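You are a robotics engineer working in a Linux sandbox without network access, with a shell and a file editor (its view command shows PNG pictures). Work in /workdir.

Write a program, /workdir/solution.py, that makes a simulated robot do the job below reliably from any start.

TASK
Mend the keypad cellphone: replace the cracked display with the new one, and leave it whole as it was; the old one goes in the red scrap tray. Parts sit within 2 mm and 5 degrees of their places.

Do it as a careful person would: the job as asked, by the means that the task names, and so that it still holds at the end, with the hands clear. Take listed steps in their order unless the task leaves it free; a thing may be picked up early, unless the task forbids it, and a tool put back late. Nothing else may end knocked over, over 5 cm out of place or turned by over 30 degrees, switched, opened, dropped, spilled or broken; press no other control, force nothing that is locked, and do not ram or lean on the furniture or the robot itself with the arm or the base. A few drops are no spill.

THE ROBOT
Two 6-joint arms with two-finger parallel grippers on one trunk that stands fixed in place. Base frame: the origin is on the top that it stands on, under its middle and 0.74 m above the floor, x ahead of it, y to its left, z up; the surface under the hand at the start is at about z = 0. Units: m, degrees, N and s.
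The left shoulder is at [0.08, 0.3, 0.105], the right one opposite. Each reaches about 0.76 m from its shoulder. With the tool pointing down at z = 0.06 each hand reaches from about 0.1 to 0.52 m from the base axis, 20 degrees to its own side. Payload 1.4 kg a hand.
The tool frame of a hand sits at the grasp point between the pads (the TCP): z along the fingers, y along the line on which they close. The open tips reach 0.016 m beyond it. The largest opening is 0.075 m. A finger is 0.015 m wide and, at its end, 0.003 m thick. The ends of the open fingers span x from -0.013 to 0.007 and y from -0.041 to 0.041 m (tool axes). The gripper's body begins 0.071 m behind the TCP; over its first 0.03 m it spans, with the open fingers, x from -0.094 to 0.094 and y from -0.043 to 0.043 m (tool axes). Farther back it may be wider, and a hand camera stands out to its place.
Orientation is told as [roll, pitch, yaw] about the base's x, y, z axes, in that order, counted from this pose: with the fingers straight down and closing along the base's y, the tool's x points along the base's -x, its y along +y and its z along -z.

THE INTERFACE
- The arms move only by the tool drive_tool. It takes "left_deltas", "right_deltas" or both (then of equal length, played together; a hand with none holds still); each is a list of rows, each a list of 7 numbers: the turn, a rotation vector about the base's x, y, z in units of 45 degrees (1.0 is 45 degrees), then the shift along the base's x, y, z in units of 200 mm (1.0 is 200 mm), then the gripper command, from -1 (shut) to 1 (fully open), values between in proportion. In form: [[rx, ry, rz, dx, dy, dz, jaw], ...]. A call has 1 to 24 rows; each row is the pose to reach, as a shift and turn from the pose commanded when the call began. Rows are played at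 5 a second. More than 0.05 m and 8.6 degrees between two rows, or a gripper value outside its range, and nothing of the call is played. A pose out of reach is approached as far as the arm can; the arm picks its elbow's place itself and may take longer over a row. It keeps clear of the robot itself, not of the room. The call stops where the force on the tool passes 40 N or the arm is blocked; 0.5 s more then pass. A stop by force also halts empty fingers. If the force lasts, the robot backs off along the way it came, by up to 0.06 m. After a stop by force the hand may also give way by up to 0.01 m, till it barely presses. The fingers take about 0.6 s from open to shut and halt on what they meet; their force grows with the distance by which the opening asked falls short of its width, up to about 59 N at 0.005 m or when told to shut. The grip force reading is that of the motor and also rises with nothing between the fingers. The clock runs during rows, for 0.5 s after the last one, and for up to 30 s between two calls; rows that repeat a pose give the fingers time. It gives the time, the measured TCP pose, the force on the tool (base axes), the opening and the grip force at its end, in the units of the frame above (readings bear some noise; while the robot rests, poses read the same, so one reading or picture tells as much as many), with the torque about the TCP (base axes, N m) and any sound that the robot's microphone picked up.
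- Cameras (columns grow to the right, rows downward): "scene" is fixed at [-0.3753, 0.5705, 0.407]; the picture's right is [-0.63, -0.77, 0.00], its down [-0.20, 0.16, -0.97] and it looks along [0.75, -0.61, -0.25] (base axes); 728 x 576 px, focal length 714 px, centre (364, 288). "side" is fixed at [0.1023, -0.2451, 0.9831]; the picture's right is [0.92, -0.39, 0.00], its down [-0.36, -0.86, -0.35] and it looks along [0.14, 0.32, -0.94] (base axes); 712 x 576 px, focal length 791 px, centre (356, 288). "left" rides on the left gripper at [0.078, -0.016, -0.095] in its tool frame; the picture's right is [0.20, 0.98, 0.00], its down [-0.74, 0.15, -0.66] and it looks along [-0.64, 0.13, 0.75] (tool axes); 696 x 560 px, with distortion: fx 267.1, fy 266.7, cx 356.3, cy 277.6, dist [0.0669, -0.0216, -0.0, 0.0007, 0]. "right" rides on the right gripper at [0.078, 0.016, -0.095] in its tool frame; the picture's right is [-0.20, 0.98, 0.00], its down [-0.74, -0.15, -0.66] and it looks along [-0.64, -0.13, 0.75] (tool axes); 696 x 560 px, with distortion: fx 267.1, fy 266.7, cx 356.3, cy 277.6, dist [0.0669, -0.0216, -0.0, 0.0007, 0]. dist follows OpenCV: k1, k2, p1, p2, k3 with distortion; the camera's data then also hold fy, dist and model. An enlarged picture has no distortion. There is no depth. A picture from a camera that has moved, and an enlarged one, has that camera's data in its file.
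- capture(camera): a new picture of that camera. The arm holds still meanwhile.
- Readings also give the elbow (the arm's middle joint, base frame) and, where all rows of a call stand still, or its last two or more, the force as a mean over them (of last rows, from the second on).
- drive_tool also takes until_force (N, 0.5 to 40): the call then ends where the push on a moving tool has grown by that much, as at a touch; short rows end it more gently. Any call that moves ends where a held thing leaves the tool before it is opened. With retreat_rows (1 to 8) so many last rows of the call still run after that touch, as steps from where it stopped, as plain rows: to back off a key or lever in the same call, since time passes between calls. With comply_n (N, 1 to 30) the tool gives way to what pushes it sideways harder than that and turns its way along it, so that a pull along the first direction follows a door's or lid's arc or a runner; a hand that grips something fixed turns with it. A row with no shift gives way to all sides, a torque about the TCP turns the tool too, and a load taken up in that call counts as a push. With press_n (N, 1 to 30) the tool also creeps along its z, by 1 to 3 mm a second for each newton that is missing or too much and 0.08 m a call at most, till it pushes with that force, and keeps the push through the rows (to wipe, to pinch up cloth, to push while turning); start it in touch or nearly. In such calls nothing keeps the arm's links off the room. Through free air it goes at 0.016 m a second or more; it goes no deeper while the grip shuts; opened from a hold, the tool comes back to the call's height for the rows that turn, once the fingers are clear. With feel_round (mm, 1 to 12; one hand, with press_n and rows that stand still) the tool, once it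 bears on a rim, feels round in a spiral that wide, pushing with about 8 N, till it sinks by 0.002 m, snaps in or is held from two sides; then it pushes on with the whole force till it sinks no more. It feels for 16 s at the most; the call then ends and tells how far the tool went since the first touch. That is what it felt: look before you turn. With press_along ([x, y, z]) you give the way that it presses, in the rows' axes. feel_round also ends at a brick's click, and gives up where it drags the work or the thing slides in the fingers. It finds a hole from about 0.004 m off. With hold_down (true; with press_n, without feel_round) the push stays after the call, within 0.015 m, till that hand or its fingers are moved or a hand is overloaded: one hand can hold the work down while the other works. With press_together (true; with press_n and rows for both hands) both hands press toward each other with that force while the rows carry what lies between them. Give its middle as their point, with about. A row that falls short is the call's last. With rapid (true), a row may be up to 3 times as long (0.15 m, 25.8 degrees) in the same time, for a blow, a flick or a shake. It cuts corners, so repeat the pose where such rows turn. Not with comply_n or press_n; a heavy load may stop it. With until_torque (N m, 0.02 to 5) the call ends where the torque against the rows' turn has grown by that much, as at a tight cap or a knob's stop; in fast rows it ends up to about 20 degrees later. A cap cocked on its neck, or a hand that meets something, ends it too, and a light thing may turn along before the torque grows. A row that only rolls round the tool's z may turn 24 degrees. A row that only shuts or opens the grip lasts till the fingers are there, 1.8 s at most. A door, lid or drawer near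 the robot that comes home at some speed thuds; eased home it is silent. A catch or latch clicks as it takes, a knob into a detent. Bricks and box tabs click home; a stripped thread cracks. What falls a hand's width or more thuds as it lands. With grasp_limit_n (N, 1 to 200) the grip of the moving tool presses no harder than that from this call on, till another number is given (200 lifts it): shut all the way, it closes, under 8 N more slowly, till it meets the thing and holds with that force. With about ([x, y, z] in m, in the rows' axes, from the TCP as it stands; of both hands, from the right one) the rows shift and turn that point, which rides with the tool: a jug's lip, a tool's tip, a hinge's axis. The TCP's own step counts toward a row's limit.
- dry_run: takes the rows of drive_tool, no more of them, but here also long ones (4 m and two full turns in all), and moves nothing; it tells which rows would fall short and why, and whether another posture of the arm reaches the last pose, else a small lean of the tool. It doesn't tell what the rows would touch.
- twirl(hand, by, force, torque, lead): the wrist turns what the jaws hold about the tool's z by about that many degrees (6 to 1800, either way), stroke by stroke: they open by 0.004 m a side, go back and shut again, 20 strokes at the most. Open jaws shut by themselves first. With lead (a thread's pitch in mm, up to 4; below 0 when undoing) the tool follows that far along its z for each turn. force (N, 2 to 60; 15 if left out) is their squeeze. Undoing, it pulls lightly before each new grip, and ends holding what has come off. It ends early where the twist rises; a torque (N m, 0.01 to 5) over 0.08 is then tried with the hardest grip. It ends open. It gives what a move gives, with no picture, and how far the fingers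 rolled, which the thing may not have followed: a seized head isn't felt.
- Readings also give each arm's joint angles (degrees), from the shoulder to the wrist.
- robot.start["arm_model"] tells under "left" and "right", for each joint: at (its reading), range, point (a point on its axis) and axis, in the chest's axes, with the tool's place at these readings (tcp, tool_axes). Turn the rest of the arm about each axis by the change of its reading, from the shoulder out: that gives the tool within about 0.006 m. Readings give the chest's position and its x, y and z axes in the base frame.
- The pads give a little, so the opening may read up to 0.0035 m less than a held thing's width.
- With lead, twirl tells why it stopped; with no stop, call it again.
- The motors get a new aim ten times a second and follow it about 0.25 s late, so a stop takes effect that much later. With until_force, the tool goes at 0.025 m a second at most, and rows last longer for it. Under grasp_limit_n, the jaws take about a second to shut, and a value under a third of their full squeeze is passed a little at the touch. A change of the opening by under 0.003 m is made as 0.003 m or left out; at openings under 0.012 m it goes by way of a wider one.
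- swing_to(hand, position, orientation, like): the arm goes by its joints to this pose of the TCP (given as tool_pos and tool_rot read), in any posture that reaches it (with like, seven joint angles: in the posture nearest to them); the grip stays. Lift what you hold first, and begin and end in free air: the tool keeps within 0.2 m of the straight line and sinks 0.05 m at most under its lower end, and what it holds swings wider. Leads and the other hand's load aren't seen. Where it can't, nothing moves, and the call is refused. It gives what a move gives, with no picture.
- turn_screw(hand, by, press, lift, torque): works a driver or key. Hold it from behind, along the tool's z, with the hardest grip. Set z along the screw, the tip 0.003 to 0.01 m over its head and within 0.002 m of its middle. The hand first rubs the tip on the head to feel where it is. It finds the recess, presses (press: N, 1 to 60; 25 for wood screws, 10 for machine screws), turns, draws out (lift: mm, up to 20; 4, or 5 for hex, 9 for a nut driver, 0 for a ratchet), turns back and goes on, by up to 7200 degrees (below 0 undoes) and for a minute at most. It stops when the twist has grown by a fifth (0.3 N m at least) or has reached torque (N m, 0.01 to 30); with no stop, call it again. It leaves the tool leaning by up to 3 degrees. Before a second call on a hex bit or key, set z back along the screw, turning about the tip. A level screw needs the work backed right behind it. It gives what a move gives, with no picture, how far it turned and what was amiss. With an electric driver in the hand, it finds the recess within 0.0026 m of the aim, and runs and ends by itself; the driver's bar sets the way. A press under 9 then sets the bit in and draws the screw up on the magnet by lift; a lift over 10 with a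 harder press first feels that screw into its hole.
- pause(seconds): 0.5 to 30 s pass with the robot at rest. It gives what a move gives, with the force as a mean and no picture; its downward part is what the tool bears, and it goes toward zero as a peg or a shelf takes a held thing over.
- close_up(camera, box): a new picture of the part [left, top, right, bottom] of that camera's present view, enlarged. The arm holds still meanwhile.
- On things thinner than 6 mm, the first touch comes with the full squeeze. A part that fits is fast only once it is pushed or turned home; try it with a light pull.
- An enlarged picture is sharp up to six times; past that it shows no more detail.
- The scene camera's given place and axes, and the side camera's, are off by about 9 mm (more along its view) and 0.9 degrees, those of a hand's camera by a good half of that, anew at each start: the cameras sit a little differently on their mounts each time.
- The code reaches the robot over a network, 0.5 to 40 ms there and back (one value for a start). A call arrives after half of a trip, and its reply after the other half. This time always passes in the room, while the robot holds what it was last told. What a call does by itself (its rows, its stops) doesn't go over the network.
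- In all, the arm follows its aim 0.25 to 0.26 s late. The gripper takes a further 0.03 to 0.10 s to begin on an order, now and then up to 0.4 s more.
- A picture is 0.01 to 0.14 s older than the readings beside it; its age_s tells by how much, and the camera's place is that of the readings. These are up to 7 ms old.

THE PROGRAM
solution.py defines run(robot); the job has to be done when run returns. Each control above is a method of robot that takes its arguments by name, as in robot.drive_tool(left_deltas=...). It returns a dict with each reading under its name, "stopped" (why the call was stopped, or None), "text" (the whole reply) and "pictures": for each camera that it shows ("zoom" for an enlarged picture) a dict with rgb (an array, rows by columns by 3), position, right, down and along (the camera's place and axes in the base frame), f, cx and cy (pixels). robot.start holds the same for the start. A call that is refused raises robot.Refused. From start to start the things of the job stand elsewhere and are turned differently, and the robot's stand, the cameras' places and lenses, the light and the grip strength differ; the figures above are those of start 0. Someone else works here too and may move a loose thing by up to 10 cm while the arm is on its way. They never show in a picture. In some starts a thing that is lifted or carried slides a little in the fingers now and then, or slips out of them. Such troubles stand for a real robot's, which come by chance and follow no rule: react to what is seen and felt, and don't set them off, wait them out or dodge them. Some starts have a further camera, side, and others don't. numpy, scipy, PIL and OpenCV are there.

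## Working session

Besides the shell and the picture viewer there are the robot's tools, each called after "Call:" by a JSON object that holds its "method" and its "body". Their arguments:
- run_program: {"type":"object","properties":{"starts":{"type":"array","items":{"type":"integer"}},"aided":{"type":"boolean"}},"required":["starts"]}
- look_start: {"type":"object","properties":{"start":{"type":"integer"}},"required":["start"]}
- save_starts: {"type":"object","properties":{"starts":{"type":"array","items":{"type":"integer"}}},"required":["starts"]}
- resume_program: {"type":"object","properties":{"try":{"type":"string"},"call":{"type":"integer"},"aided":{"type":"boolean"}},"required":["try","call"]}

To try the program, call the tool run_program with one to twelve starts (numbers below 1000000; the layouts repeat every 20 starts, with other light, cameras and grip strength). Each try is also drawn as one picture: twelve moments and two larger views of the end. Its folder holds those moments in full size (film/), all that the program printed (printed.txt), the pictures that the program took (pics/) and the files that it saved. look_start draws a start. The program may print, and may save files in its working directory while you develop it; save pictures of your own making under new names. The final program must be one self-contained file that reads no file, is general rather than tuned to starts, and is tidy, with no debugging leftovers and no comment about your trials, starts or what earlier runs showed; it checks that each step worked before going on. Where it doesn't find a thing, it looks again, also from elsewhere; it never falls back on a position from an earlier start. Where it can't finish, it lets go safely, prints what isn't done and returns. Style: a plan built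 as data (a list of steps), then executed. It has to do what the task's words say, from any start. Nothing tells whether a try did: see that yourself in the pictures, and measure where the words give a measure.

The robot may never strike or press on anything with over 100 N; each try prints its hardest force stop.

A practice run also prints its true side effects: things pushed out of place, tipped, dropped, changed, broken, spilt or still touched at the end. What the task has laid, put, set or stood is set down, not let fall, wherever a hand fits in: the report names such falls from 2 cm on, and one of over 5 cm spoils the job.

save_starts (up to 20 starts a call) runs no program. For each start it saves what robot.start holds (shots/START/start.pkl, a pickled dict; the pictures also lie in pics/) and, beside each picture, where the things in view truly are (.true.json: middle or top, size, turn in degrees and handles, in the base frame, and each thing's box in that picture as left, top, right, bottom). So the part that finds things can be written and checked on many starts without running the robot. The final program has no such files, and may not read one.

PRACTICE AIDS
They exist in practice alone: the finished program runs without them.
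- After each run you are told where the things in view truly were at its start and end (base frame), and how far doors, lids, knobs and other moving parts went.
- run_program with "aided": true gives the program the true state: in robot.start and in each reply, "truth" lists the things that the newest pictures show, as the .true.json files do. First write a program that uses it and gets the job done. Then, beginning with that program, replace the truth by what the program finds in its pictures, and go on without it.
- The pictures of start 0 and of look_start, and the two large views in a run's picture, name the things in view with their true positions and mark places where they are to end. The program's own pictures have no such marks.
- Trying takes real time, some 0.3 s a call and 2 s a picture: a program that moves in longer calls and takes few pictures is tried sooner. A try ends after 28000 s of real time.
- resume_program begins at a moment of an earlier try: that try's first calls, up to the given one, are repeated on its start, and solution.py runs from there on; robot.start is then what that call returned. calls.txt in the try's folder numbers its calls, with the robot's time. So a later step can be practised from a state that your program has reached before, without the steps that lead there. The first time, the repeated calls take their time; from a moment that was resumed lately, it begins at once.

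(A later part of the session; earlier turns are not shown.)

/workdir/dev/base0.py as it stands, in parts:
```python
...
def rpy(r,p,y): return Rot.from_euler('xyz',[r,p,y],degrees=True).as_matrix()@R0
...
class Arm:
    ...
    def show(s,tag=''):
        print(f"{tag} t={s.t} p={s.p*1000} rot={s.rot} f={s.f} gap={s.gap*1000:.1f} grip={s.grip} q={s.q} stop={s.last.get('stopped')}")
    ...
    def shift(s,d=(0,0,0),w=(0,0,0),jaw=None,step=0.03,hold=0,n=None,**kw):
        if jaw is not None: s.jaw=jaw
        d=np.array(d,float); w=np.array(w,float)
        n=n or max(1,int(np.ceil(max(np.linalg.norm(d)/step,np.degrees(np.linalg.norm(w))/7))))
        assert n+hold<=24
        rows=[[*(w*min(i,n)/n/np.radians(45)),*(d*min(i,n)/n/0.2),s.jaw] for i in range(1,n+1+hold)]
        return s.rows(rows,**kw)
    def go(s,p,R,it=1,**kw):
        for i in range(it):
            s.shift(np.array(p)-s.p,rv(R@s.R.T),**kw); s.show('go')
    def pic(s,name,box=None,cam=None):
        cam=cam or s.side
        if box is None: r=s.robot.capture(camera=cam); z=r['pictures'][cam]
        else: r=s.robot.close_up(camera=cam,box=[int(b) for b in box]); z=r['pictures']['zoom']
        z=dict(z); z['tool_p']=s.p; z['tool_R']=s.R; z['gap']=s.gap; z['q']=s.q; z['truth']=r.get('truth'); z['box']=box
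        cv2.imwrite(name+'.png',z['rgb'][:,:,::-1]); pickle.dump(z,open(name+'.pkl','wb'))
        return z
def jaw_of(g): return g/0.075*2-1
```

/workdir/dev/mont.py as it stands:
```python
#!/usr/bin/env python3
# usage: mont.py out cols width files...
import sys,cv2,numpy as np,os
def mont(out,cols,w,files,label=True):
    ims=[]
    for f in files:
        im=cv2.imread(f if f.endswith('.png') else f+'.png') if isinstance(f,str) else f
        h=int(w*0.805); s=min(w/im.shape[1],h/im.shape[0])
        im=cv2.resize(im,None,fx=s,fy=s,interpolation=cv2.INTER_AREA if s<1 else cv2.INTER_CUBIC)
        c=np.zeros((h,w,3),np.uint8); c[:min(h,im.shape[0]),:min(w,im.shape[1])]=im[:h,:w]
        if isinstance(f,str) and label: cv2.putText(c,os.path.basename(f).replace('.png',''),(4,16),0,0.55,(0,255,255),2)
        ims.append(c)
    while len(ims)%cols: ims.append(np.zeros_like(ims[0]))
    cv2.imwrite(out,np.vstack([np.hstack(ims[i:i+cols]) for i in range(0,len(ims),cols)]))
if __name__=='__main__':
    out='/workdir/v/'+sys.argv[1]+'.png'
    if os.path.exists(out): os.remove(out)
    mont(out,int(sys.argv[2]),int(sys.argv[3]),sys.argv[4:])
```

View /workdir/v/a.png

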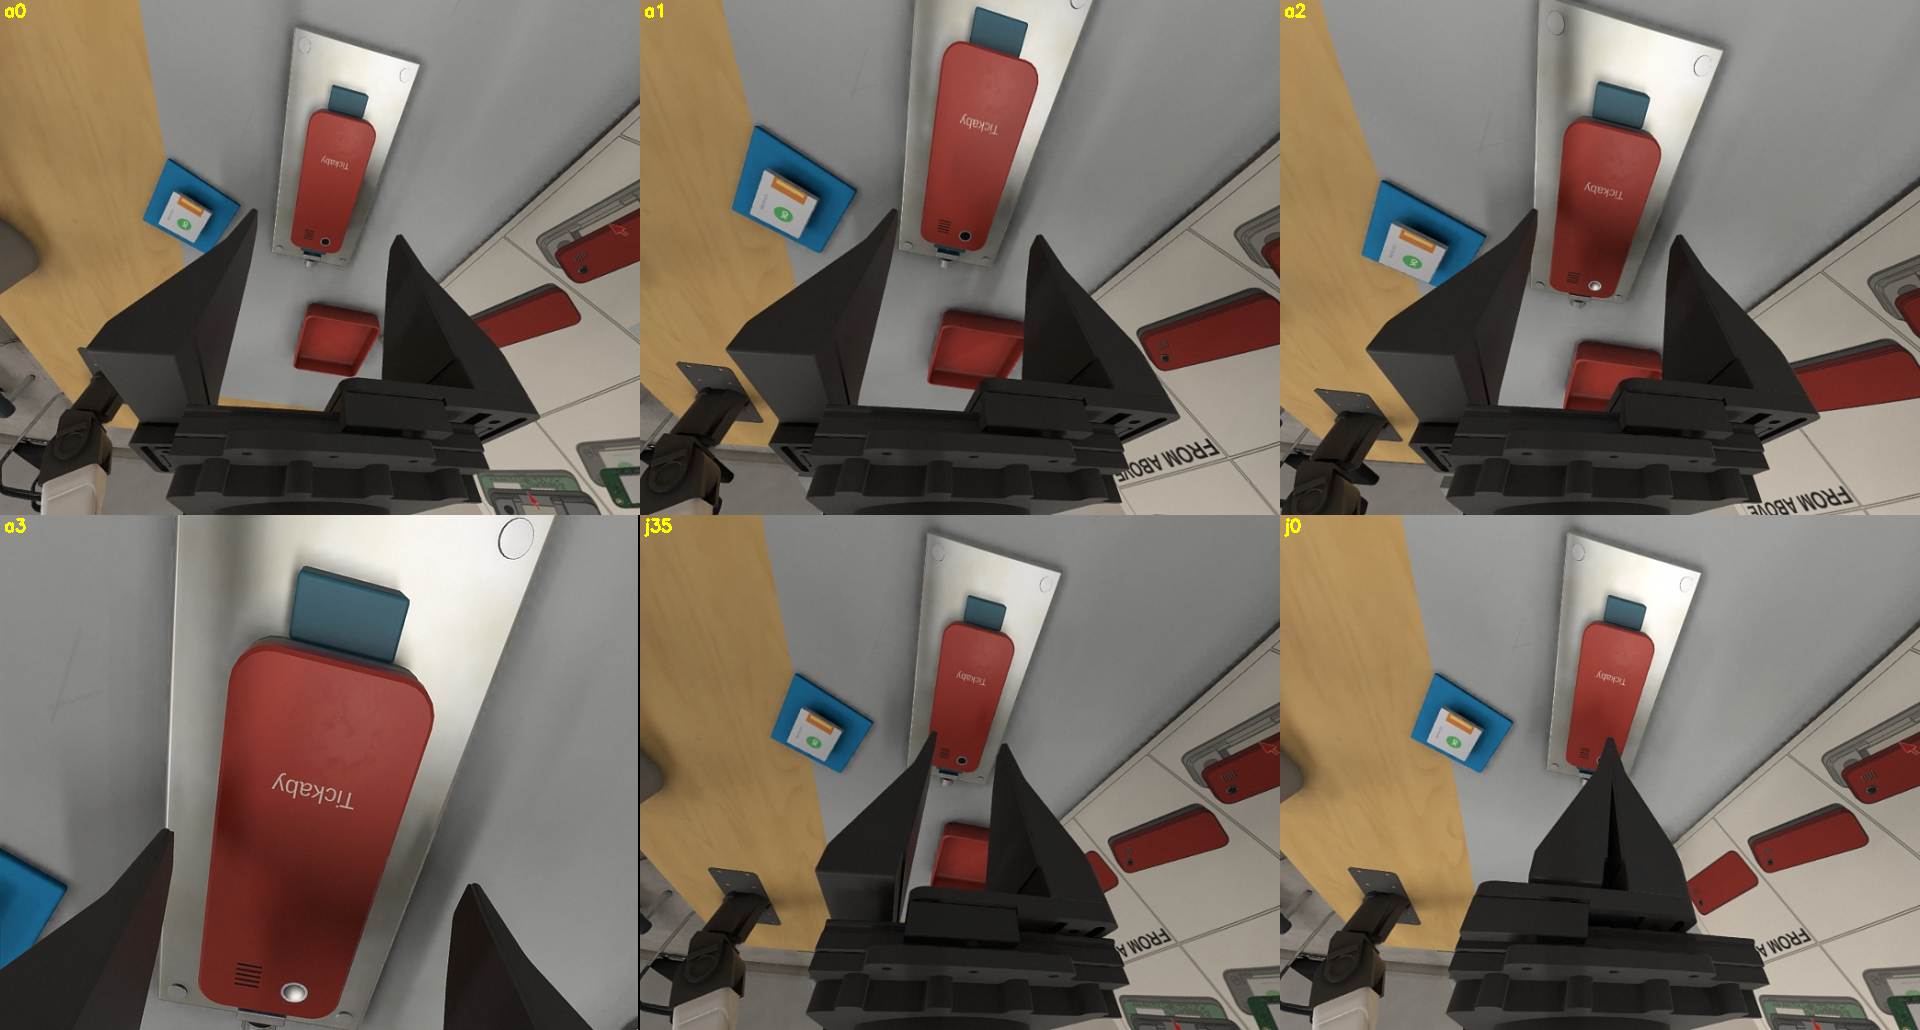

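```bash
cd /workdir; cat dev/base0.py > solution.py; cat >> solution.py <<'EOF'
def proj(p,X):
    d=np.array(X)-p['position']; z=d@p['along']
    return p['cx']+p['f']*(d@p['right'])/z, p['cy']+p['f']*(d@p['down'])/z
def run(robot):
    T={t['name']:t for t in robot.start['truth']}
    P=robot.start['pictures']
    c=np.array(T['red back cover']['centre'])
    L=Arm(robot,'left'); L.show()
    L.shift([-0.05,-0.05,0.0])
    def sc(name,X,h=50,cam='scene'):
        u,v=proj(P[cam],X); L.pic(name,[u-h,v-h*.8,u+h,v+h*.8],cam=cam)
    L.go([c[0]-0.03,c[1]-0.03,0.12],rpy(0,0,-55),it=2,hold=2); sc('fs0',L.p+[0,0,0.02],60)
    L.go([c[0]-0.03,c[1]-0.03,0.12],rpy(0,0,-85),it=1,hold=2); sc('fs1',L.p+[0,0,0.02],60)
    L.go([c[0]-0.03,c[1]-0.03,0.12],rpy(0,0,36),it=2,hold=2); sc('fs2',L.p+[0,0,0.02],60)
    L.pic('v0',[100,0,600,400])
    L.go([c[0],c[1]-0.05,0.12],rpy(0,0,0),it=1,hold=2); L.pic('v1',[100,0,600,400])
    L.go([c[0]+0.02,c[1],0.09],rpy(0,0,-40),it=1,hold=2); L.pic('v2',[100,0,600,400])
    L.go([c[0],c[1],0.12],rpy(0,0,-90),it=2,hold=2); L.pic('v3',[150,0,550,330])
    L.go([c[0],c[1],0.08],rpy(0,0,-90),it=1,hold=2); L.pic('v4',[150,0,550,330])
    L.go([c[0]-0.04,c[1],0.08],rpy(0,0,-120),it=1,hold=2); L.pic('v5',[100,0,600,400])
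    L.go([c[0]-0.04,c[1]+0.03,0.08],rpy(-25,0,-90),it=1,hold=2); L.pic('v6',[100,0,600,400])
    L.go([c[0],c[1]-0.10,0.1],rpy(0,0,-90),it=1,hold=2)
    for g in [0.075,0.05,0.035,0.02,0.0]:
        L.shift(jaw=jaw_of(g),hold=3); L.show('jaw'); L.pic(f'j{int(g*1000)}',[230,180,480,380])
    L.go([c[0],c[1]+0.19,0.14],rpy(0,0,-90),it=1,hold=2,jaw=1); L.pic('r0',[50,0,650,480])
    L.go([c[0],c[1]+0.22,0.1],rpy(0,0,-60),it=1,hold=2); L.pic('r1',[50,0,650,480])
    L.go([c[0],c[1]+0.22,0.14],rpy(0,0,0),it=1,hold=2); L.pic('r2',[50,0,650,480])
    L.go([c[0]-0.1,c[1]-0.1,0.14],rpy(0,0,-60),it=1,hold=2)
    sc('rs',T['ribbed parts rest']['centre'],100,'side')
EOF
```

```text
(no output)
```

Call:
{"method": "run_program", "body": {"starts": [6], "aided": true}}

```text
start 6: the program ran to its end; ended at 47 s after 42 calls; force stops 0; side effects: none; picture: runs/004_start6/film.png
truly, at the start (base frame, m): new display middle [0.227, 0.094, 0.014], turned -116.0 degrees; grey chassis middle [0.355, 0.16, 0.031], turned -90.0 degrees; red back cover middle [0.355, 0.16, 0.035], turned -90.0 degrees; scrap top [0.415, -0.07, 0.004], turned -90.0 degrees; ribbed parts rest middle [0.35, 0.385, 0.006], turned -90.0 degrees; red scrap tray middle [0.415, -0.07, 0.013], turned -90.0 degrees; leaflet middle [0.625, 0.124, 0.133], turned -104.0 degrees; spare part rest middle [0.227, 0.094, 0.006], turned -116.0 degrees
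truly, at the end (base frame, m): new display middle [0.227, 0.094, 0.014], turned -116.0 degrees; grey chassis middle [0.355, 0.16, 0.031], turned -90.0 degrees; red back cover middle [0.355, 0.16, 0.035], turned -90.0 degrees; scrap top [0.415, -0.07, 0.004], turned -90.0 degrees; spare part rest middle [0.227, 0.094, 0.006], turned -116.0 degrees; red scrap tray middle [0.415, -0.07, 0.013], turned -90.0 degrees; ribbed parts rest middle [0.35, 0.385, 0.006], turned -90.0 degrees; leaflet middle [0.625, 0.124, 0.133], turned -104.0 degrees
8.4 121. ] rot=[-0.6 -0.7  1.3] f=[ 0.6 -0.6  0.3] gap=74.9 grip=0.0 q=[29.  26.2  0.  73.  79.8 89.9 30.3] stop=None
go t=16.9 p=[372.4 159.8  89. ] rot=[ -0.2   1.2 -40.1] f=[ 3.3 -1.8  0.6] gap=74.9 grip=0.0 q=[ 26.   26.5   0.   80.2  74.5  90.1 -14.1] stop=None
go t=19.5 p=[357.4 161.5 119.3] rot=[  0.3  -0.4 -90. ] f=[ 3.9 -2.   0.5] gap=74.9 grip=0.0 q=[ 31.5  16.5   0.   86.9  76.2  89.9 -58.6] stop=None
go t=20.6 p=[354.5 159.5 120.1] rot=[ -0.1  -0.1 -90.6] f=[-1.1  2.1 -2.1] gap=74.9 grip=0.0 q=[ 32.1  16.5   0.   86.7  76.8  89.9 -58.5] stop=None
go t=22.0 p=[353.4 160.5  83.9] rot=[ -0.1   0.  -90.5] f=[-0.4  0.4  1.8] gap=74.9 grip=0.1 q=[ 32.1  16.8   0.   94.6  68.7  90.  -58.4] stop=None
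go t=24.0 p=[313.5 161.3  77. ] rot=[  -0.6    0.  -118.7] f=[ 3.  -2.5  0.1] gap=74.9 grip=0.1 q=[ 37.3   6.    0.  109.2  65.4  89.9 -81.5] stop=None
go t=26.1 p=[324.  184.5  75.8] rot=[-20.7  -1.5 -92.4] f=[-2.3  0.5  0.6] gap=74.9 grip=0.0 q=[ 26.2  25.3   0.   87.9  85.3  80.5 -68. ] stop=None
go t=28.1 p=[344.7  61.8 103.7] rot=[ -2.9   0.2 -89.3] f=[-3.2  3.7 -0.3] gap=74.9 grip=0.0 q=[ 43.9  31.6   0.   69.   81.6  88.1 -45.4] stop=None
jaw t=29.5 p=[344.8  61.8 103.5] rot=[ -2.9   0.2 -89.2] f=[-3.8  3.9 -0.6] gap=74.9 grip=0.1 q=[ 43.9  31.7   0.   69.   81.6  88.1 -45.4] stop=None
jaw t=31.0 p=[344.6  61.6 103.5] rot=[ -2.9   0.2 -89.2] f=[-1.2  2.1 -0.5] gap=50.0 grip=0.0 q=[ 44.   31.7   0.   69.   81.5  88.1 -45.2] stop=None
jaw t=32.6 p=[345.   61.9 103.4] rot=[ -2.9   0.2 -89.1] f=[-3.6  3.2 -1. ] gap=34.9 grip=0.1 q=[ 43.9  31.7   0.   68.9  81.5  88.2 -45.3] stop=None
jaw t=34.2 p=[344.8  61.6 103.4] rot=[ -2.8   0.2 -89.1] f=[-1.7  1.6  0. ] gap=20.2 grip=0.1 q=[ 43.9  31.7   0.   68.9  81.5  88.2 -45.2] stop=None
jaw t=35.8 p=[344.4  61.1 103.5] rot=[ -2.8   0.2 -89.2] f=[-0.2  0.7  0.3] gap=0.0 grip=39.1 q=[ 44.   31.7   0.   68.9  81.5  88.2 -45.2] stop=None
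go t=38.7 p=[356.5 350.9 136.9] rot=[  0.1   0.  -88.9] f=[ 1.4  0.4 -0.2] gap=74.9 grip=0.1 q=[ -1.3   5.4   0.   96.2  78.3  90.  -90.2] stop=None
go t=40.7 p=[353.2 378.9 101.8] rot=[ -0.1   0.2 -61.2] f=[-2.6 -0.7 -0.8] gap=74.9 grip=0.0 q=[ -7.2  10.2   0.   98.8  71.2  90.1 -68.5] stop=None
go t=43.5 p=[357.6 382.4 140.2] rot=[ 0.2 -0.3 -0.1] f=[-3.3 -1.5 -2.4] gap=74.9 grip=0.1 q=[-13.5  17.4   0.   80.9  81.3  90.1 -13.6] stop=None
go t=46.9 p=[253.   56.6 139.2] rot=[ -0.2  -0.1 -59.6] f=[-2.9  2.8 -2.1] gap=74.9 grip=0.1 q=[52.5 18.3  0.  80.  81.6 89.8 -7.1] stop=None
```

```bash
cd /workdir/runs/004_start6; ../../dev/mont.py a 3 640 fs0 fs2 j35 v1 r1 rs; python3 -c "
import pickle
for n in ['v3','j35']:
    z=pickle.load(open(n+'.pkl','rb')); print({k:(v if k!='rgb' else v.shape) for k,v in z.items() if k!='truth'})"
```

```text
{'position': array([0.3393, 0.2367, 0.2151]), 'right': array([ 0.9814,  0.1923, -0.0011]), 'down': array([ 0.1459, -0.7402,  0.6564]), 'along': array([ 0.1254, -0.6443, -0.7545]), 'f': 471.4, 'cx': 358.8, 'cy': 469.5, 'age_s': 0.015, 'rgb': (562, 696, 3), 'tool_p': array([0.3545, 0.1595, 0.1201]), 'tool_R': array([[ 0.01047177,  0.99994361, -0.00176351],
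       [ 0.99994365, -0.01047481, -0.00172695],
       [-0.00174533, -0.00174533, -0.99999695]]), 'gap': 0.0749, 'q': array([ 32.1,  16.5,   0. ,  86.7,  76.8,  89.9, -58.5]), 'box': [150, 0, 550, 330]}
{'position': array([0.3323, 0.1384, 0.2   ]), 'right': array([ 0.9749,  0.2175, -0.0481]), 'down': array([ 0.1967, -0.7393,  0.6441]), 'along': array([ 0.1046, -0.6373, -0.7634]), 'f': 753.5, 'cx': 351.8, 'cy': 274.3, 'age_s': 0.023, 'rgb': (562, 696, 3), 'tool_p': array([0.345 , 0.0619, 0.1034]), 'tool_R': array([[-0.01570722,  0.99859337, -0.05064146],
       [ 0.99987054,  0.01586378,  0.00269107],
       [ 0.00349065, -0.05059263, -0.99871327]]), 'gap': 0.0349, 'q': array([ 43.9,  31.7,   0. ,  68.9,  81.5,  88.2, -45.3]), 'box': [230, 180, 480, 380]}
```

View /workdir/v/a.png

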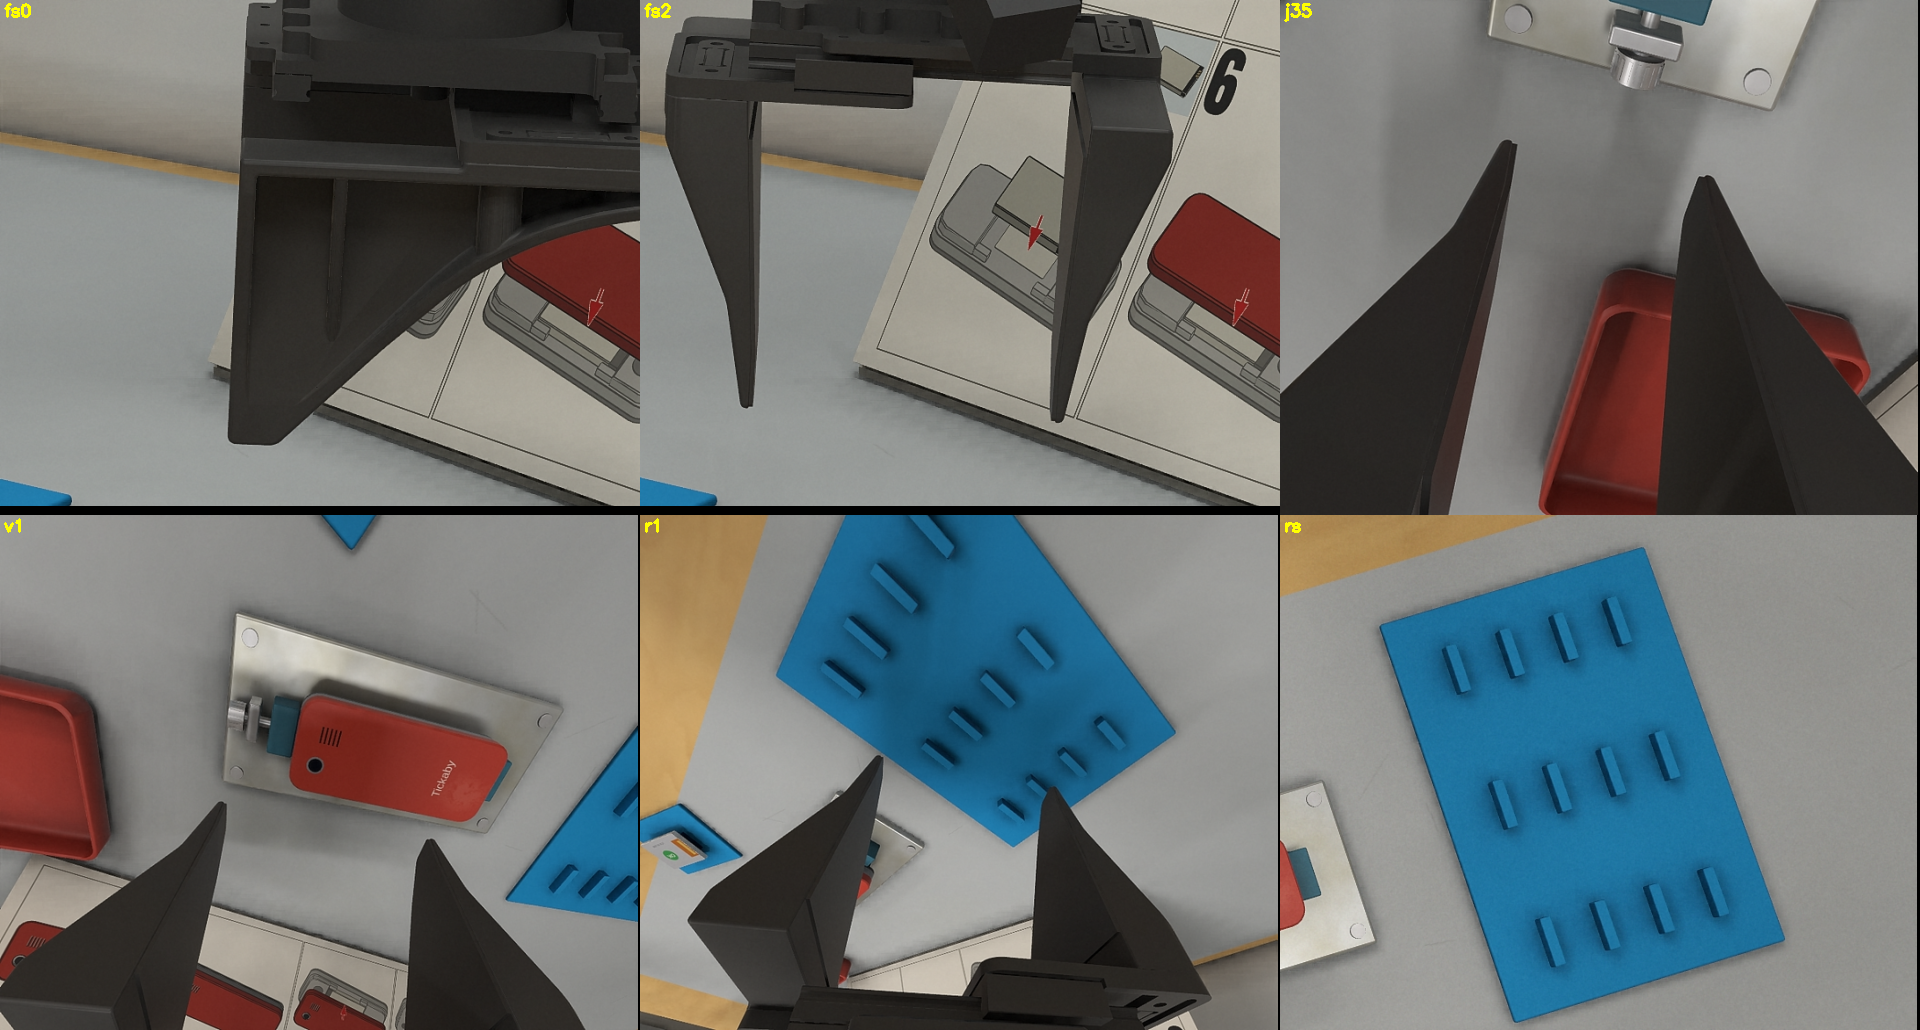

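```bash
cd /workdir; cat > dev/geo.py <<'EOF'
"""dev: geometry + edge tracker (mm)"""
import numpy as np, cv2, pickle
from scipy.spatial.transform import Rotation as Rot
from scipy.ndimage import map_coordinates
np.set_printoptions(precision=2,suppress=True,linewidth=200)

def pose(p=(0,0,0),turn=(0,0,0)):
    T=np.eye(4); T[:3,:3]=Rot.from_euler('xyz',turn,degrees=True).as_matrix(); T[:3,3]=p; return T
def inv(T):
    S=np.eye(4); S[:3,:3]=T[:3,:3].T; S[:3,3]=-T[:3,:3].T@T[:3,3]; return S
def apply(T,P): return np.asarray(P,float)@T[:3,:3].T+T[:3,3]
def twist(v):
    T=np.eye(4); T[:3,:3]=Rot.from_rotvec(v[3:]).as_matrix(); T[:3,3]=v[:3]; return T
def untwist(T): return np.r_[T[:3,3],Rot.from_matrix(T[:3,:3]).as_rotvec()]
def six(T): return np.r_[T[:3,3],Rot.from_matrix(T[:3,:3]).as_euler('xyz',degrees=True)]
DOWN=pose(turn=(0,180,0))

class View:
    def __init__(s,z):
        s.z=z; s.rgb=z['rgb']; s.f=z['f']; s.c=np.array([z['cx'],z['cy']])
        if z.get('dist') is not None and 'dist' in z:
            K=np.array([[z['f'],0,z['cx']],[0,z['fy'],z['cy']],[0,0,1]]); K2=K.copy(); K2[1,1]=z['f']
            K[:2,2]-=.5; K2[:2,2]-=.5
            s.rgb=cv2.undistort(s.rgb,K,np.array(z['dist']),None,K2)
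        s.c=s.c-0.5
        R=np.array([z['right'],z['down'],z['along']]).T; u,_,vt=np.linalg.svd(R)
        s.cam=np.eye(4); s.cam[:3,:3]=u@vt; s.cam[:3,3]=np.array(z['position'])*1000
        s.h,s.w=s.rgb.shape[:2]
        s.log=cv2.GaussianBlur(np.log(s.rgb.astype(np.float32)+12),(0,0),0.7)
    def proj(s,P):
        Q=apply(inv(s.cam),P); return Q[...,:2]/Q[...,2:]*s.f+s.c
    def rays(s,uv):
        uv=np.asarray(uv,float); d=np.concatenate([(uv-s.c)/s.f,np.ones(uv.shape[:-1]+(1,))],-1); return d@s.cam[:3,:3].T
    def onplane(s,uv,z,T=np.eye(4)):
        Ti=inv(T); d=s.rays(uv)@Ti[:3,:3].T; o=apply(Ti,s.cam[:3,3]); return o+d*((z-o[2])/d[...,2:])
def load(n): return View(pickle.load(open(n+'.pkl','rb')))

def rectify(v,T,z,xr,yr,ppm=6,grid=10):
    xs=np.arange(xr[0],xr[1],1/ppm); ys=np.arange(yr[1],yr[0],-1/ppm)
    X,Y=np.meshgrid(xs,ys); uv=v.proj(apply(T,np.stack([X,Y,X*0+z],-1))).astype(np.float32)
    im=cv2.remap(v.rgb,uv[...,0],uv[...,1],cv2.INTER_CUBIC)[:,:,::-1].copy()
    return addgrid(im,xr,yr,ppm,grid)
def addgrid(im,xr,yr,ppm,grid):
    if grid:
        o=im.copy()
        for x in range(int(np.ceil(xr[0]/grid))*grid,int(xr[1])+1,grid):
            u=int(round((x-xr[0])*ppm)); cv2.line(o,(u,0),(u,im.shape[0]),(0,255,255),1); cv2.putText(im,str(x),(u+2,12),0,0.4,(0,255,255),1)
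        for y in range(int(np.ceil(yr[0]/grid))*grid,int(yr[1])+1,grid):
            u=int(round((yr[1]-y)*ppm)); cv2.line(o,(0,u),(im.shape[1],u),(0,255,255),1); cv2.putText(im,str(y),(2,u-2),0,0.4,(0,255,255),1)
        im=cv2.addWeighted(im,0.75,o,0.25,0)
    return im
def gam(im,g=0.6): return (255*(im/255.)**g).astype(np.uint8)

# ---- models
def rrect(x0,x1,y0,y1,r=0,n=4):
    if r<=0: return np.array([[x1,y1],[x0,y1],[x0,y0],[x1,y0]],float)
    out=[]
    for k,(cx,cy) in enumerate([(x1-r,y1-r),(x0+r,y1-r),(x0+r,y0+r),(x1-r,y0+r)]):
        a=np.radians(90*k+np.linspace(0,90,n+1)); out+=list(np.c_[cx+r*np.cos(a),cy+r*np.sin(a)])
    return np.array(out)
def circle(x,y,r,n=12):
    a=np.arange(n)*2*np.pi/n; return np.c_[x+r*np.cos(a),y+r*np.sin(a)]
TONES={'any':(0,0,0),'red':(1,-.5,-.5),'blue':(-1,.3,.7),'green':(-.8,1,-.2),'light':(.58,.58,.58),'dark':(-.58,-.58,-.58),'yellow':(.6,.4,-1)}
class Model:
    def __init__(s): s.P=np.zeros((0,3)); s.N=np.zeros((0,3)); s.tone=np.zeros((0,3)); s.solids=[]; s.side=np.zeros(0); s.tag=[]
    def line(s,poly,z,tone='any',step=2.5,side=0,closed=True,keep=None,tag='',cnt=None):
        """side=+1: only where the wall faces the camera; -1: only where it faces away"""
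        a=np.array(poly,float); b=np.roll(a,-1,0)
        if not closed: a,b=a[:-1],b[:-1]
        for i,(p,q) in enumerate(zip(a,b)):
            if keep is not None and i not in keep: continue
            L=np.linalg.norm(q-p); n=COUNTS.setdefault((tag,i,len(s.P)),max(1,int(round(L/step)))) if FREEZE[0] else max(1,int(round(L/step)))
            t=(np.arange(n)[:,None]+.5)/n; d=(q-p)/L
            s.P=np.r_[s.P,np.c_[p+t*(q-p),np.full(n,z)]]; s.N=np.r_[s.N,np.tile([d[1],-d[0],0],(n,1))]
            s.tone=np.r_[s.tone,np.tile(TONES[tone],(n,1))]; s.side=np.r_[s.side,np.full(n,side)]; s.tag+=[tag]*n
        return s
    def solid(s,poly,z0,z1):
        a=np.array(poly,float); d=np.roll(a,-1,0)-a; n=np.c_[d[:,1],-d[:,0]]/np.linalg.norm(d,axis=1)[:,None]
        s.solids.append(np.r_[np.c_[n,0*n[:,0],-(n*a).sum(1)],[[0,0,1,-z1],[0,0,-1,z0]]]); return s
    def __add__(s,o):
        m=Model(); m.P=np.r_[s.P,o.P]; m.N=np.r_[s.N,o.N]; m.tone=np.r_[s.tone,o.tone]; m.side=np.r_[s.side,o.side]; m.solids=s.solids+o.solids; m.tag=s.tag+o.tag; return m
COUNTS={}; FREEZE=[False]
def hidden(eye,P,solids,grow=-0.25):
    out=np.zeros(len(P),bool)
    for H in solids:
        a=H[:,:3]@eye+H[:,3]-grow; b=(P-eye)@H[:,:3].T
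        with np.errstate(divide='ignore',invalid='ignore'): t=-a/b
        lo=np.where(b<0,t,0).max(1); hi=np.where(b>0,t,1).min(1)
        out|=(np.maximum(lo,0)<np.minimum(hi,1))
    return out
def measure(v,m,T,reach,others=(),minc=0.04):
    """returns idx, uv target, normal, weight"""
    eye=apply(inv(T),v.cam[:3,3]); facing=((eye-m.P)*m.N).sum(1)
    ok=(m.side*facing>=0)&~hidden(eye,m.P,m.solids)
    W=apply(T,m.P)
    for To,so,g in others:
        Ti=inv(To); ok&=~hidden(apply(Ti,v.cam[:3,3]),apply(Ti,W),so,g)
    uv=v.proj(W); tang=np.cross([0,0,1],m.N)
    d=v.proj(apply(T,m.P+.1*tang))-uv; d/=np.linalg.norm(d,axis=1)[:,None]+1e-9
    n=np.c_[-d[:,1],d[:,0]]; n*=np.sign(((v.proj(apply(T,m.P+.1*m.N))-uv)*n).sum(1))[:,None]
    ok&=(uv>reach+3).all(1)&(uv<np.array([v.w,v.h])-reach-3).all(1)&(apply(inv(v.cam),W)[:,2]>10)
    i=np.flatnonzero(ok); uv,n,d=uv[i],n[i],d[i]
    if len(i)==0: return i,uv,n,np.zeros(0),np.zeros(0)
    s=np.arange(-reach-1,reach+1.01,.5); prof=0
    for k in (-1.5,0,1.5):
        g=(uv[:,None]+s[None,:,None]*n[:,None]+k*d[:,None]).astype(np.float32)
        prof=prof+cv2.remap(v.log,g[...,0],g[...,1],cv2.INTER_LINEAR)/3
    g=prof[:,:-2]-prof[:,2:]; s=s[1:-1]
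    tone=m.tone[i]; sc=np.where((tone!=0).any(1)[:,None],(g*tone[:,None]).sum(2),np.linalg.norm(g,axis=2))
    pk=(sc[:,1:-1]>=sc[:,:-2])&(sc[:,1:-1]>sc[:,2:])&(sc[:,1:-1]>minc)
    val=np.where(pk,np.sqrt(np.maximum(sc[:,1:-1],0))*np.exp(-.5*(s[1:-1]/(.8*reach))**2),0); j=val.argmax(1)+1; r=np.arange(len(i))
    a,b,c=sc[r,j-1],sc[r,j],sc[r,j+1]; off=s[j]+.25*(a-c)/np.minimum(a-2*b+c,-1e-9)
    w=np.where(val.max(1)>0,np.minimum(b/0.12,1),0); off=np.where(w>0,off,0)
    return i,uv+off[:,None]*n,n,w,off
def track(v,m,T,reaches=(12,8,5,3,2,2),others=(),sig=(30,30,30,.3,.3,.3)):
    T0=T.copy(); c=pose(m.P.mean(0)); lam=1/np.array(sig)**2
    for reach in reaches:
        i,tg,n,w,off=measure(v,m,T,reach,others)
        for it in range(4):
            res=lambda S:((v.proj(apply(S,m.P[i]))-tg)*n).sum(1)
            r=res(T); J=np.stack([(res(T@c@twist(e*1e-4)@inv(c))-r)/1e-4 for e in np.eye(6)],1)
            k=max(reach/(2+it),0.5); ww=w/(1+(r/k)**2)**2/k**2
            e0=untwist(inv(T0@c)@T@c)
            H=J.T@(J*ww[:,None])+np.diag(lam); T=T@c@twist(-np.linalg.solve(H,J.T@(ww*r)+lam*e0))@inv(c)
    good=(w>0)&(abs(res(T))<1)
    return T,dict(n=len(i),frac=good.mean() if len(i) else 0,rms=np.sqrt(np.mean(r[good]**2)),sd=np.sqrt(np.diag(np.linalg.inv(H)))*[1,1,1,57.3,57.3,57.3])
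def draw(v,items,up=2,g=0.7,crop=True):
    im=cv2.resize(gam(v.rgb,g)[:,:,::-1],None,fx=up,fy=up,interpolation=cv2.INTER_CUBIC); allp=[]
    for it in items:
        m,T=it[:2]; i,tg,n,w,off=measure(v,m,T,3,it[2] if len(it)>2 else ()); uv=v.proj(apply(T,m.P[i])); allp+=list(uv)
        for p,ww,o in zip(uv,w,off): cv2.circle(im,tuple(np.round(((p+.5)*up-.5)*16).astype(int)),20,(0,255,0) if ww>0 and abs(o)<.8 else (255,0,255),-1,cv2.LINE_AA,4)
    if crop and allp:
        a=np.maximum((np.min(allp,0)-12)*up,0).astype(int); b=((np.max(allp,0)+12)*up).astype(int); im=im[a[1]:b[1],a[0]:b[0]]
    return im
def bundle(make,par,free,obs,reaches=(4,3,2,2),verbose=True):
    """make(par)->dict of models. obs: list of [view, model name, T, others]; refines poses and free params."""
    from scipy.optimize import least_squares
    from scipy.sparse import lil_matrix
    par=dict(par)
    for reach in reaches:
        FREEZE[0]=True; COUNTS.clear(); M=make(par)
        ms=[measure(o[0],M[o[1]],o[2],reach,o[3] if len(o)>3 else ()) for o in obs]
        x0=np.array([par[k] for k in free],float); nf=len(free)
        def res(x):
            M=make({**par,**dict(zip(free,x[:nf]))}); out=[]
            for k,(o,(i,tg,n,w,off)) in enumerate(zip(obs,ms)):
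                T=o[2]@twist(x[nf+6*k:nf+6*k+6]*[1,1,1,.02,.02,.02]); out.append(((o[0].proj(apply(T,M[o[1]].P[i]))-tg)*n).sum(1)*np.sqrt(w))
            return np.concatenate(out+[(x[:nf]-x0)*0.3,x[nf:]*0.05])
        N=nf+6*len(obs); tot=sum(len(a[0]) for a in ms); S=lil_matrix((tot+N,N)); S[:tot,:nf]=1; a=0
        for k,mm in enumerate(ms): S[a:a+len(mm[0]),nf+6*k:nf+6*k+6]=1; a+=len(mm[0])
        for k in range(N): S[tot+k,k]=1
        from scipy.optimize._numdiff import approx_derivative
        x=np.r_[x0,np.zeros(6*len(obs))]
        J=approx_derivative(res,x,method='2-point',abs_step=1e-4,sparsity=S).toarray()
        for it in range(8):
            r=res(x); k=max(reach/(2+it),.4); ww=1/(1+(r/k)**2)**2; ww[tot:]=1
            H=J.T@(J*ww[:,None]); x=x-np.linalg.solve(H,J.T@(ww*r))
        par.update(dict(zip(free,x[:nf])))
        for k,o in enumerate(obs): o[2]=o[2]@twist(x[nf+6*k:nf+6*k+6]*[1,1,1,.02,.02,.02])
    FREEZE[0]=False
    if verbose:
        sd=np.sqrt(np.diag(np.linalg.inv(H)))*0.4
        print(' '.join(f'{k}={par[k]:.2f}±{s:.2f}' for k,s in zip(free,sd)),'| med',np.median(abs(r[:tot])))
    return par
def redblob(v,near,z):
    l=v.log; m=((l[...,0]-(l[...,1]+l[...,2])/2>0.55)&(l[...,1]-l[...,2]<0.25)).astype(np.uint8)
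    n,lab,st,cen=cv2.connectedComponentsWithStats(m); best=None
    for k in range(1,n):
        if st[k,4]<500: continue
        c=max(cv2.findContours((lab==k).astype(np.uint8),0,1)[0],key=len)[:,0]
        P=v.onplane(c,z)[:,:2]; (cx,cy),(a,b),ang=cv2.minAreaRect(P.astype(np.float32))
        if a<b: ang+=90
        d=np.hypot(cx-near[0],cy-near[1])
        if best is None or d<best[0]: best=(d,cx,cy,(ang+180)%180-180)
    return pose((best[1],best[2],0),(0,0,best[3]))
EOF
cat > dev/t1.py <<'EOF'
import sys; sys.path.insert(0,'/workdir/dev')
from geo import *; from mont import mont
def cover(p):
    o=rrect(-p['L']/2,p['L']/2,-p['W']/2,p['W']/2,p['r']); t=rrect(-p['L']/2+p['b'],p['L']/2-p['b'],-p['W']/2+p['b'],p['W']/2-p['b'],p['r']-p['b'])
    return Model().line(o,p['z0'],'red',side=1,tag='a').line(t,p['z1'],'red',side=-1,tag='b').solid(t,p['z0'],p['z1'])
par=dict(L=113,W=48,r=10,b=0.3,z0=31.5,z1=38.6)
m=cover(par); ims=[]; obs=[]
for n in ['runs/004_start6/v%d'%i for i in range(7)]+['runs/003_start6/a3']:
    v=load(n); T=redblob(v,(355,160),37); T,q=track(v,m,T,(25,16,12,8,5,3,2,2)); print(n,six(T),q); obs.append([v,'c',T])
par=bundle(lambda p:{'c':cover(p)},par,['W','r','b','z0'],obs)
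for o in obs: print(six(o[2]))
pickle.dump(obs,open('v/obs1.pkl','wb'))
cv2.imwrite('v/a.png',np.vstack([rectify(obs[3][0],obs[3][2],4,(-105,105),(-55,55),7),rectify(obs[1][0],obs[1][2],38.6,(-105,105),(-30,30),7)]))
EOF
python3 dev/t1.py
```

```text
runs/004_start6/v0 [359.86 145.33   3.67   2.22  -1.93 -90.72] {'n': 128, 'frac': np.float64(0.953125), 'rms': np.float64(0.2420584596790532), 'sd': array([0.1 , 0.13, 0.33, 0.42, 0.28, 0.14])}
runs/004_start6/v1 [357.03 143.22  -1.05   1.54  -2.79 -91.37] {'n': 128, 'frac': np.float64(0.984375), 'rms': np.float64(0.25084143917337937), 'sd': array([0.07, 0.09, 0.28, 0.42, 0.28, 0.12])}
runs/004_start6/v2 [354.07 148.98  -0.11  -2.32  -2.29 -90.91] {'n': 128, 'frac': np.float64(0.890625), 'rms': np.float64(0.3216728750139666), 'sd': array([0.06, 0.06, 0.2 , 0.42, 0.28, 0.11])}
runs/004_start6/v3 [356.15 143.69   2.46   2.75  -2.4  -91.23] {'n': 128, 'frac': np.float64(0.9609375), 'rms': np.float64(0.23128267435026215), 'sd': array([0.06, 0.02, 0.18, 0.42, 0.18, 0.05])}
runs/004_start6/v4 [355.52 145.33   1.79   2.87  -2.41 -91.18] {'n': 128, 'frac': np.float64(0.9453125), 'rms': np.float64(0.25705931994878545), 'sd': array([0.05, 0.02, 0.13, 0.31, 0.12, 0.05])}
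runs/004_start6/v5 [354.36 143.22   4.77   2.74  -2.87 -91.18] {'n': 128, 'frac': np.float64(0.859375), 'rms': np.float64(0.2513222422437622), 'sd': array([0.06, 0.03, 0.13, 0.44, 0.16, 0.05])}
runs/004_start6/v6 [353.67 149.77  -0.01   2.29  -2.99 -90.36] {'n': 128, 'frac': np.float64(0.78125), 'rms': np.float64(0.176709586901388), 'sd': array([0.08, 0.03, 0.15, 0.32, 0.11, 0.06])}
runs/003_start6/a3 [354.21 146.55   2.03   2.82  -2.51 -91.31] {'n': 128, 'frac': np.float64(0.9140625), 'rms': np.float64(0.37208072044949075), 'sd': array([0.04, 0.02, 0.09, 0.24, 0.09, 0.04])}
W=47.92±0.12 r=9.68±0.11 b=0.20±0.07 z0=36.96±0.49 | med 0.07280157768412097
[359.21 143.36   6.31   4.75  -2.94 -91.2 ]
[357.83 142.4    0.3    5.01  -3.61 -91.69]
[356.03 148.69  -0.03   2.14  -2.51 -90.99]
[356.11 143.61   2.05   2.65  -3.34 -91.3 ]
[355.39 145.58   1.55   2.61  -3.25 -91.24]
[354.15 143.65   4.57   2.34  -3.54 -91.27]
[353.87 150.51   0.03   2.49  -4.09 -90.27]
[354.09 146.91   1.85   2.55  -3.31 -91.3 ]
```

View /workdir/v/a.png

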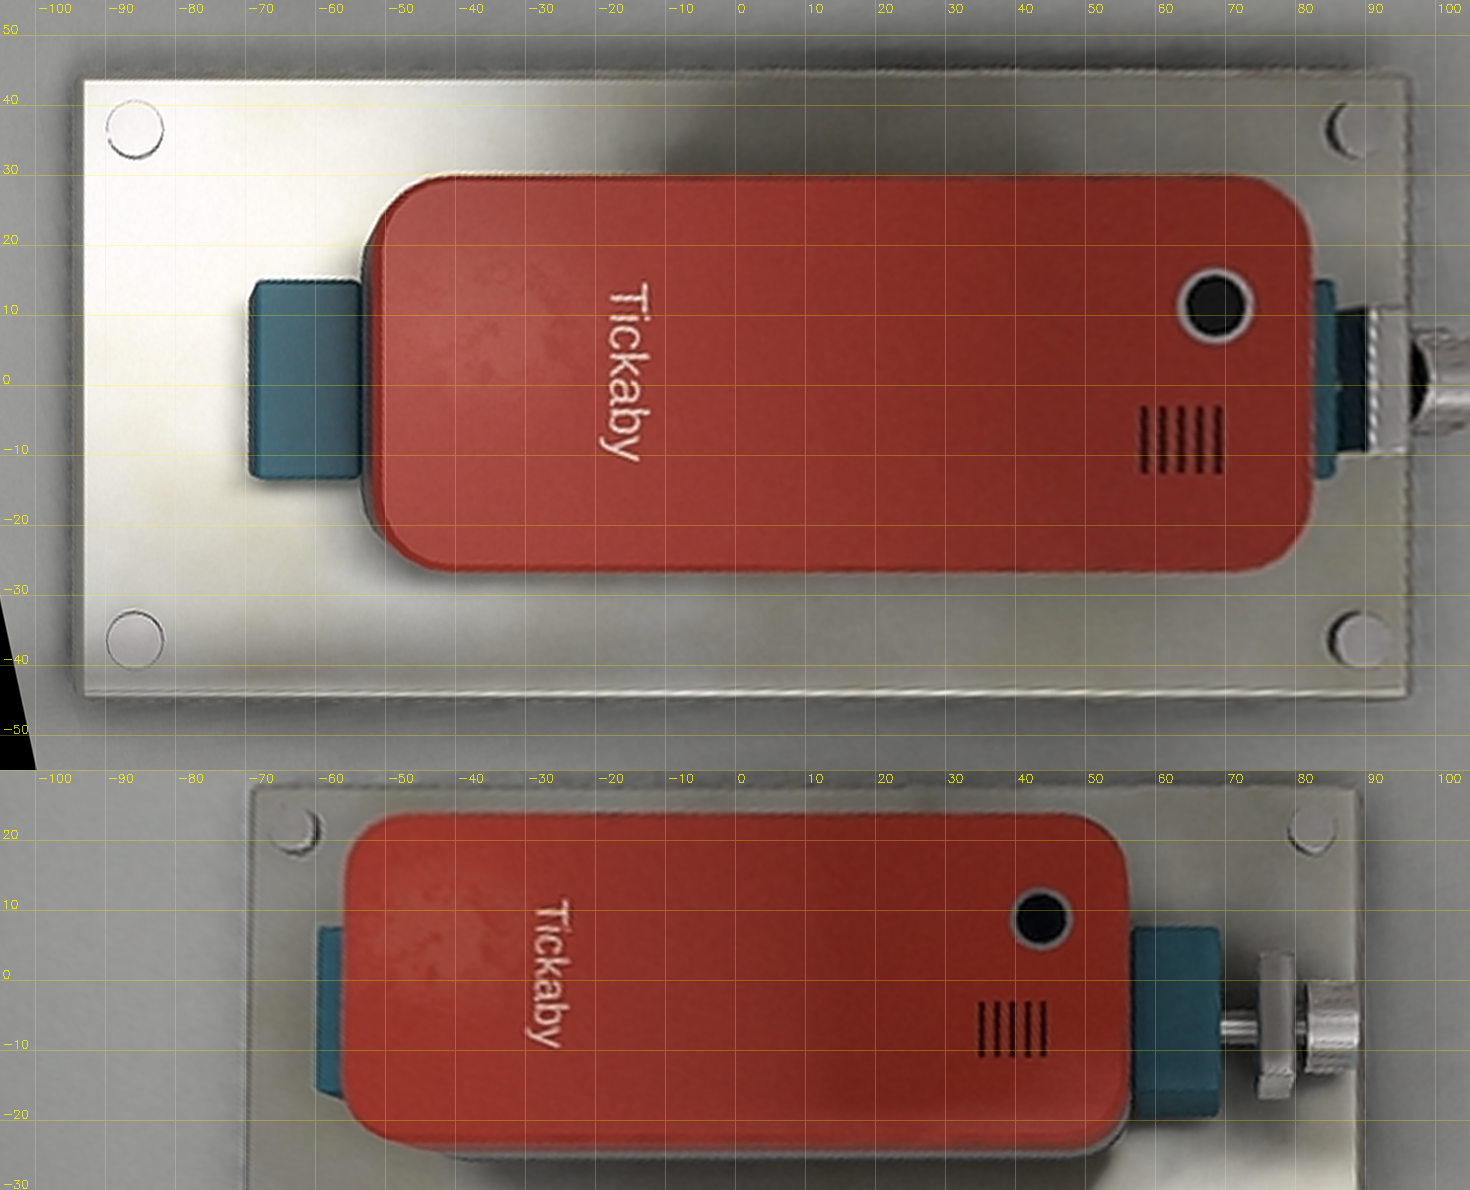

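```bash
cd /workdir; cat >> dev/geo.py <<'EOF'
import json
def loadj(n):
    z=json.load(open(n+'.json')); z['rgb']=cv2.imread(n+'.png')[:,:,::-1].copy(); return View(z)
EOF
cat > dev/t2.py <<'EOF'
import sys; sys.path.insert(0,'/workdir/dev')
from geo import *; from mont import mont
def cover(p):
    o=rrect(-p['L']/2,p['L']/2,-p['W']/2,p['W']/2,p['r']); t=rrect(-p['L']/2+p['b'],p['L']/2-p['b'],-p['W']/2+p['b'],p['W']/2-p['b'],p['r']-p['b'])
    m=Model().line(o,p['z0'],'red',side=1,tag='a').line(t,p['z1'],'red',side=-1,tag='b').solid(t,20,p['z1'])
    m.line(circle(p['lx'],p['ly'],p['lr']),p['z1']+p['lz'],'blue',tag='l')
    return m
def holder(p):
    m=Model()
    m.line(rrect(-p['px'],p['px'],-p['py'],p['py']),p['pz'],'any',side=-1,step=4,tag='p')
    for sx in (1,-1):
        for sy in (1,-1): m.line(circle(sx*p['bx'],sy*p['by'],p['br'],8),p['bz'],'any',tag='bolt')
    j=rrect(-p['j1'],-p['j0'],-p['jy'],p['jy']); m.line(j,p['jz'],'blue',keep=(0,1,2),side=-1,tag='j',step=1.5).line(j,p['jzb'],'blue',keep=(0,1,2),side=1,tag='j',step=1.5).solid(j,p['jzb'],p['jz'])
    j=rrect(p['j0'],p['j2'],-p['jy'],p['jy']); m.line(j,p['jz'],'blue',keep=(0,2,3),side=-1,tag='k',step=1.5).line(j,p['jzb'],'blue',keep=(0,2,3),side=1,tag='k',step=1.5).solid(j,p['jzb'],p['jz'])
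    return m
par=dict(L=113,W=48,r=10,b=0.3,z0=32.5,z1=38.6,lx=43,ly=9,lr=4.5,lz=0,px=95,py=45,pz=4,bx=87,by=37,br=4,bz=5,j0=56,j1=70,j2=72,jy=13,jz=22,jzb=4)
obs=pickle.load(open('v/obs1.pkl','rb'))
for n in ['runs/002_start6/pics/006_zoom','runs/002_start6/pics/009_zoom']:
    v=loadj(n); T=redblob(v,(355,160),36); T,q=track(v,cover(par),T,(25,16,12,8,5,3,2,2),sig=(10,10,10,.02,.02,.1)); obs.append([v,'c',T]); print(six(T))
mk=lambda p:{'c':cover(p)+holder(p)}
par=bundle(mk,par,['W','r','b','z0','lx','ly','lr','px','py','pz','bx','by','br','bz','j1','j2','jy','jz','jzb'],obs,(8,6,4,3,2,2))
for o in obs: print(six(o[2]))
pickle.dump(obs,open('v/obs2.pkl','wb'))
m=mk(par)['c']
mont('v/a.png',2,800,[draw(obs[k][0],[(m,obs[k][2])]) for k in (1,4,8,9)])
EOF
python3 dev/t2.py
```

```text
[343.34 164.96  -2.43   0.13  -0.15 -89.59]
[358.22 147.58   6.87  -0.02  -2.79 -89.4 ]
W=47.72±0.05 r=9.31±0.07 b=-0.10±0.03 z0=33.60±0.07 lx=45.09±0.06 ly=8.05±0.04 lr=4.82±0.03 px=93.63±0.04 py=43.89±0.03 pz=6.49±0.05 bx=86.27±0.05 by=36.22±0.03 br=4.24±0.02 bz=7.40±0.09 j1=69.17±0.03 j2=69.98±0.05 jy=12.94±0.02 jz=24.77±0.05 jzb=8.90±0.08 | med 0.10116782576390505
[359.98 145.58   4.11   3.74  -2.24 -90.76]
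[357.66 143.29  -1.21   3.34  -2.54 -91.21]
[357.32 148.07  -1.11   3.41  -3.3  -90.84]
[355.8  142.93   0.77   1.95  -3.47 -91.28]
[355.25 145.01   0.62   2.15  -3.8  -91.19]
[353.81 143.19   3.65   1.6   -3.6  -91.26]
[353.55 149.25  -1.08   1.87  -3.83 -90.31]
[353.95 146.54   1.1    2.14  -4.01 -91.27]
[323.97 149.73   6.89   0.5   -0.74 -90.68]
[357.86 150.25  -2.23  -0.37  -0.41 -89.39]
```

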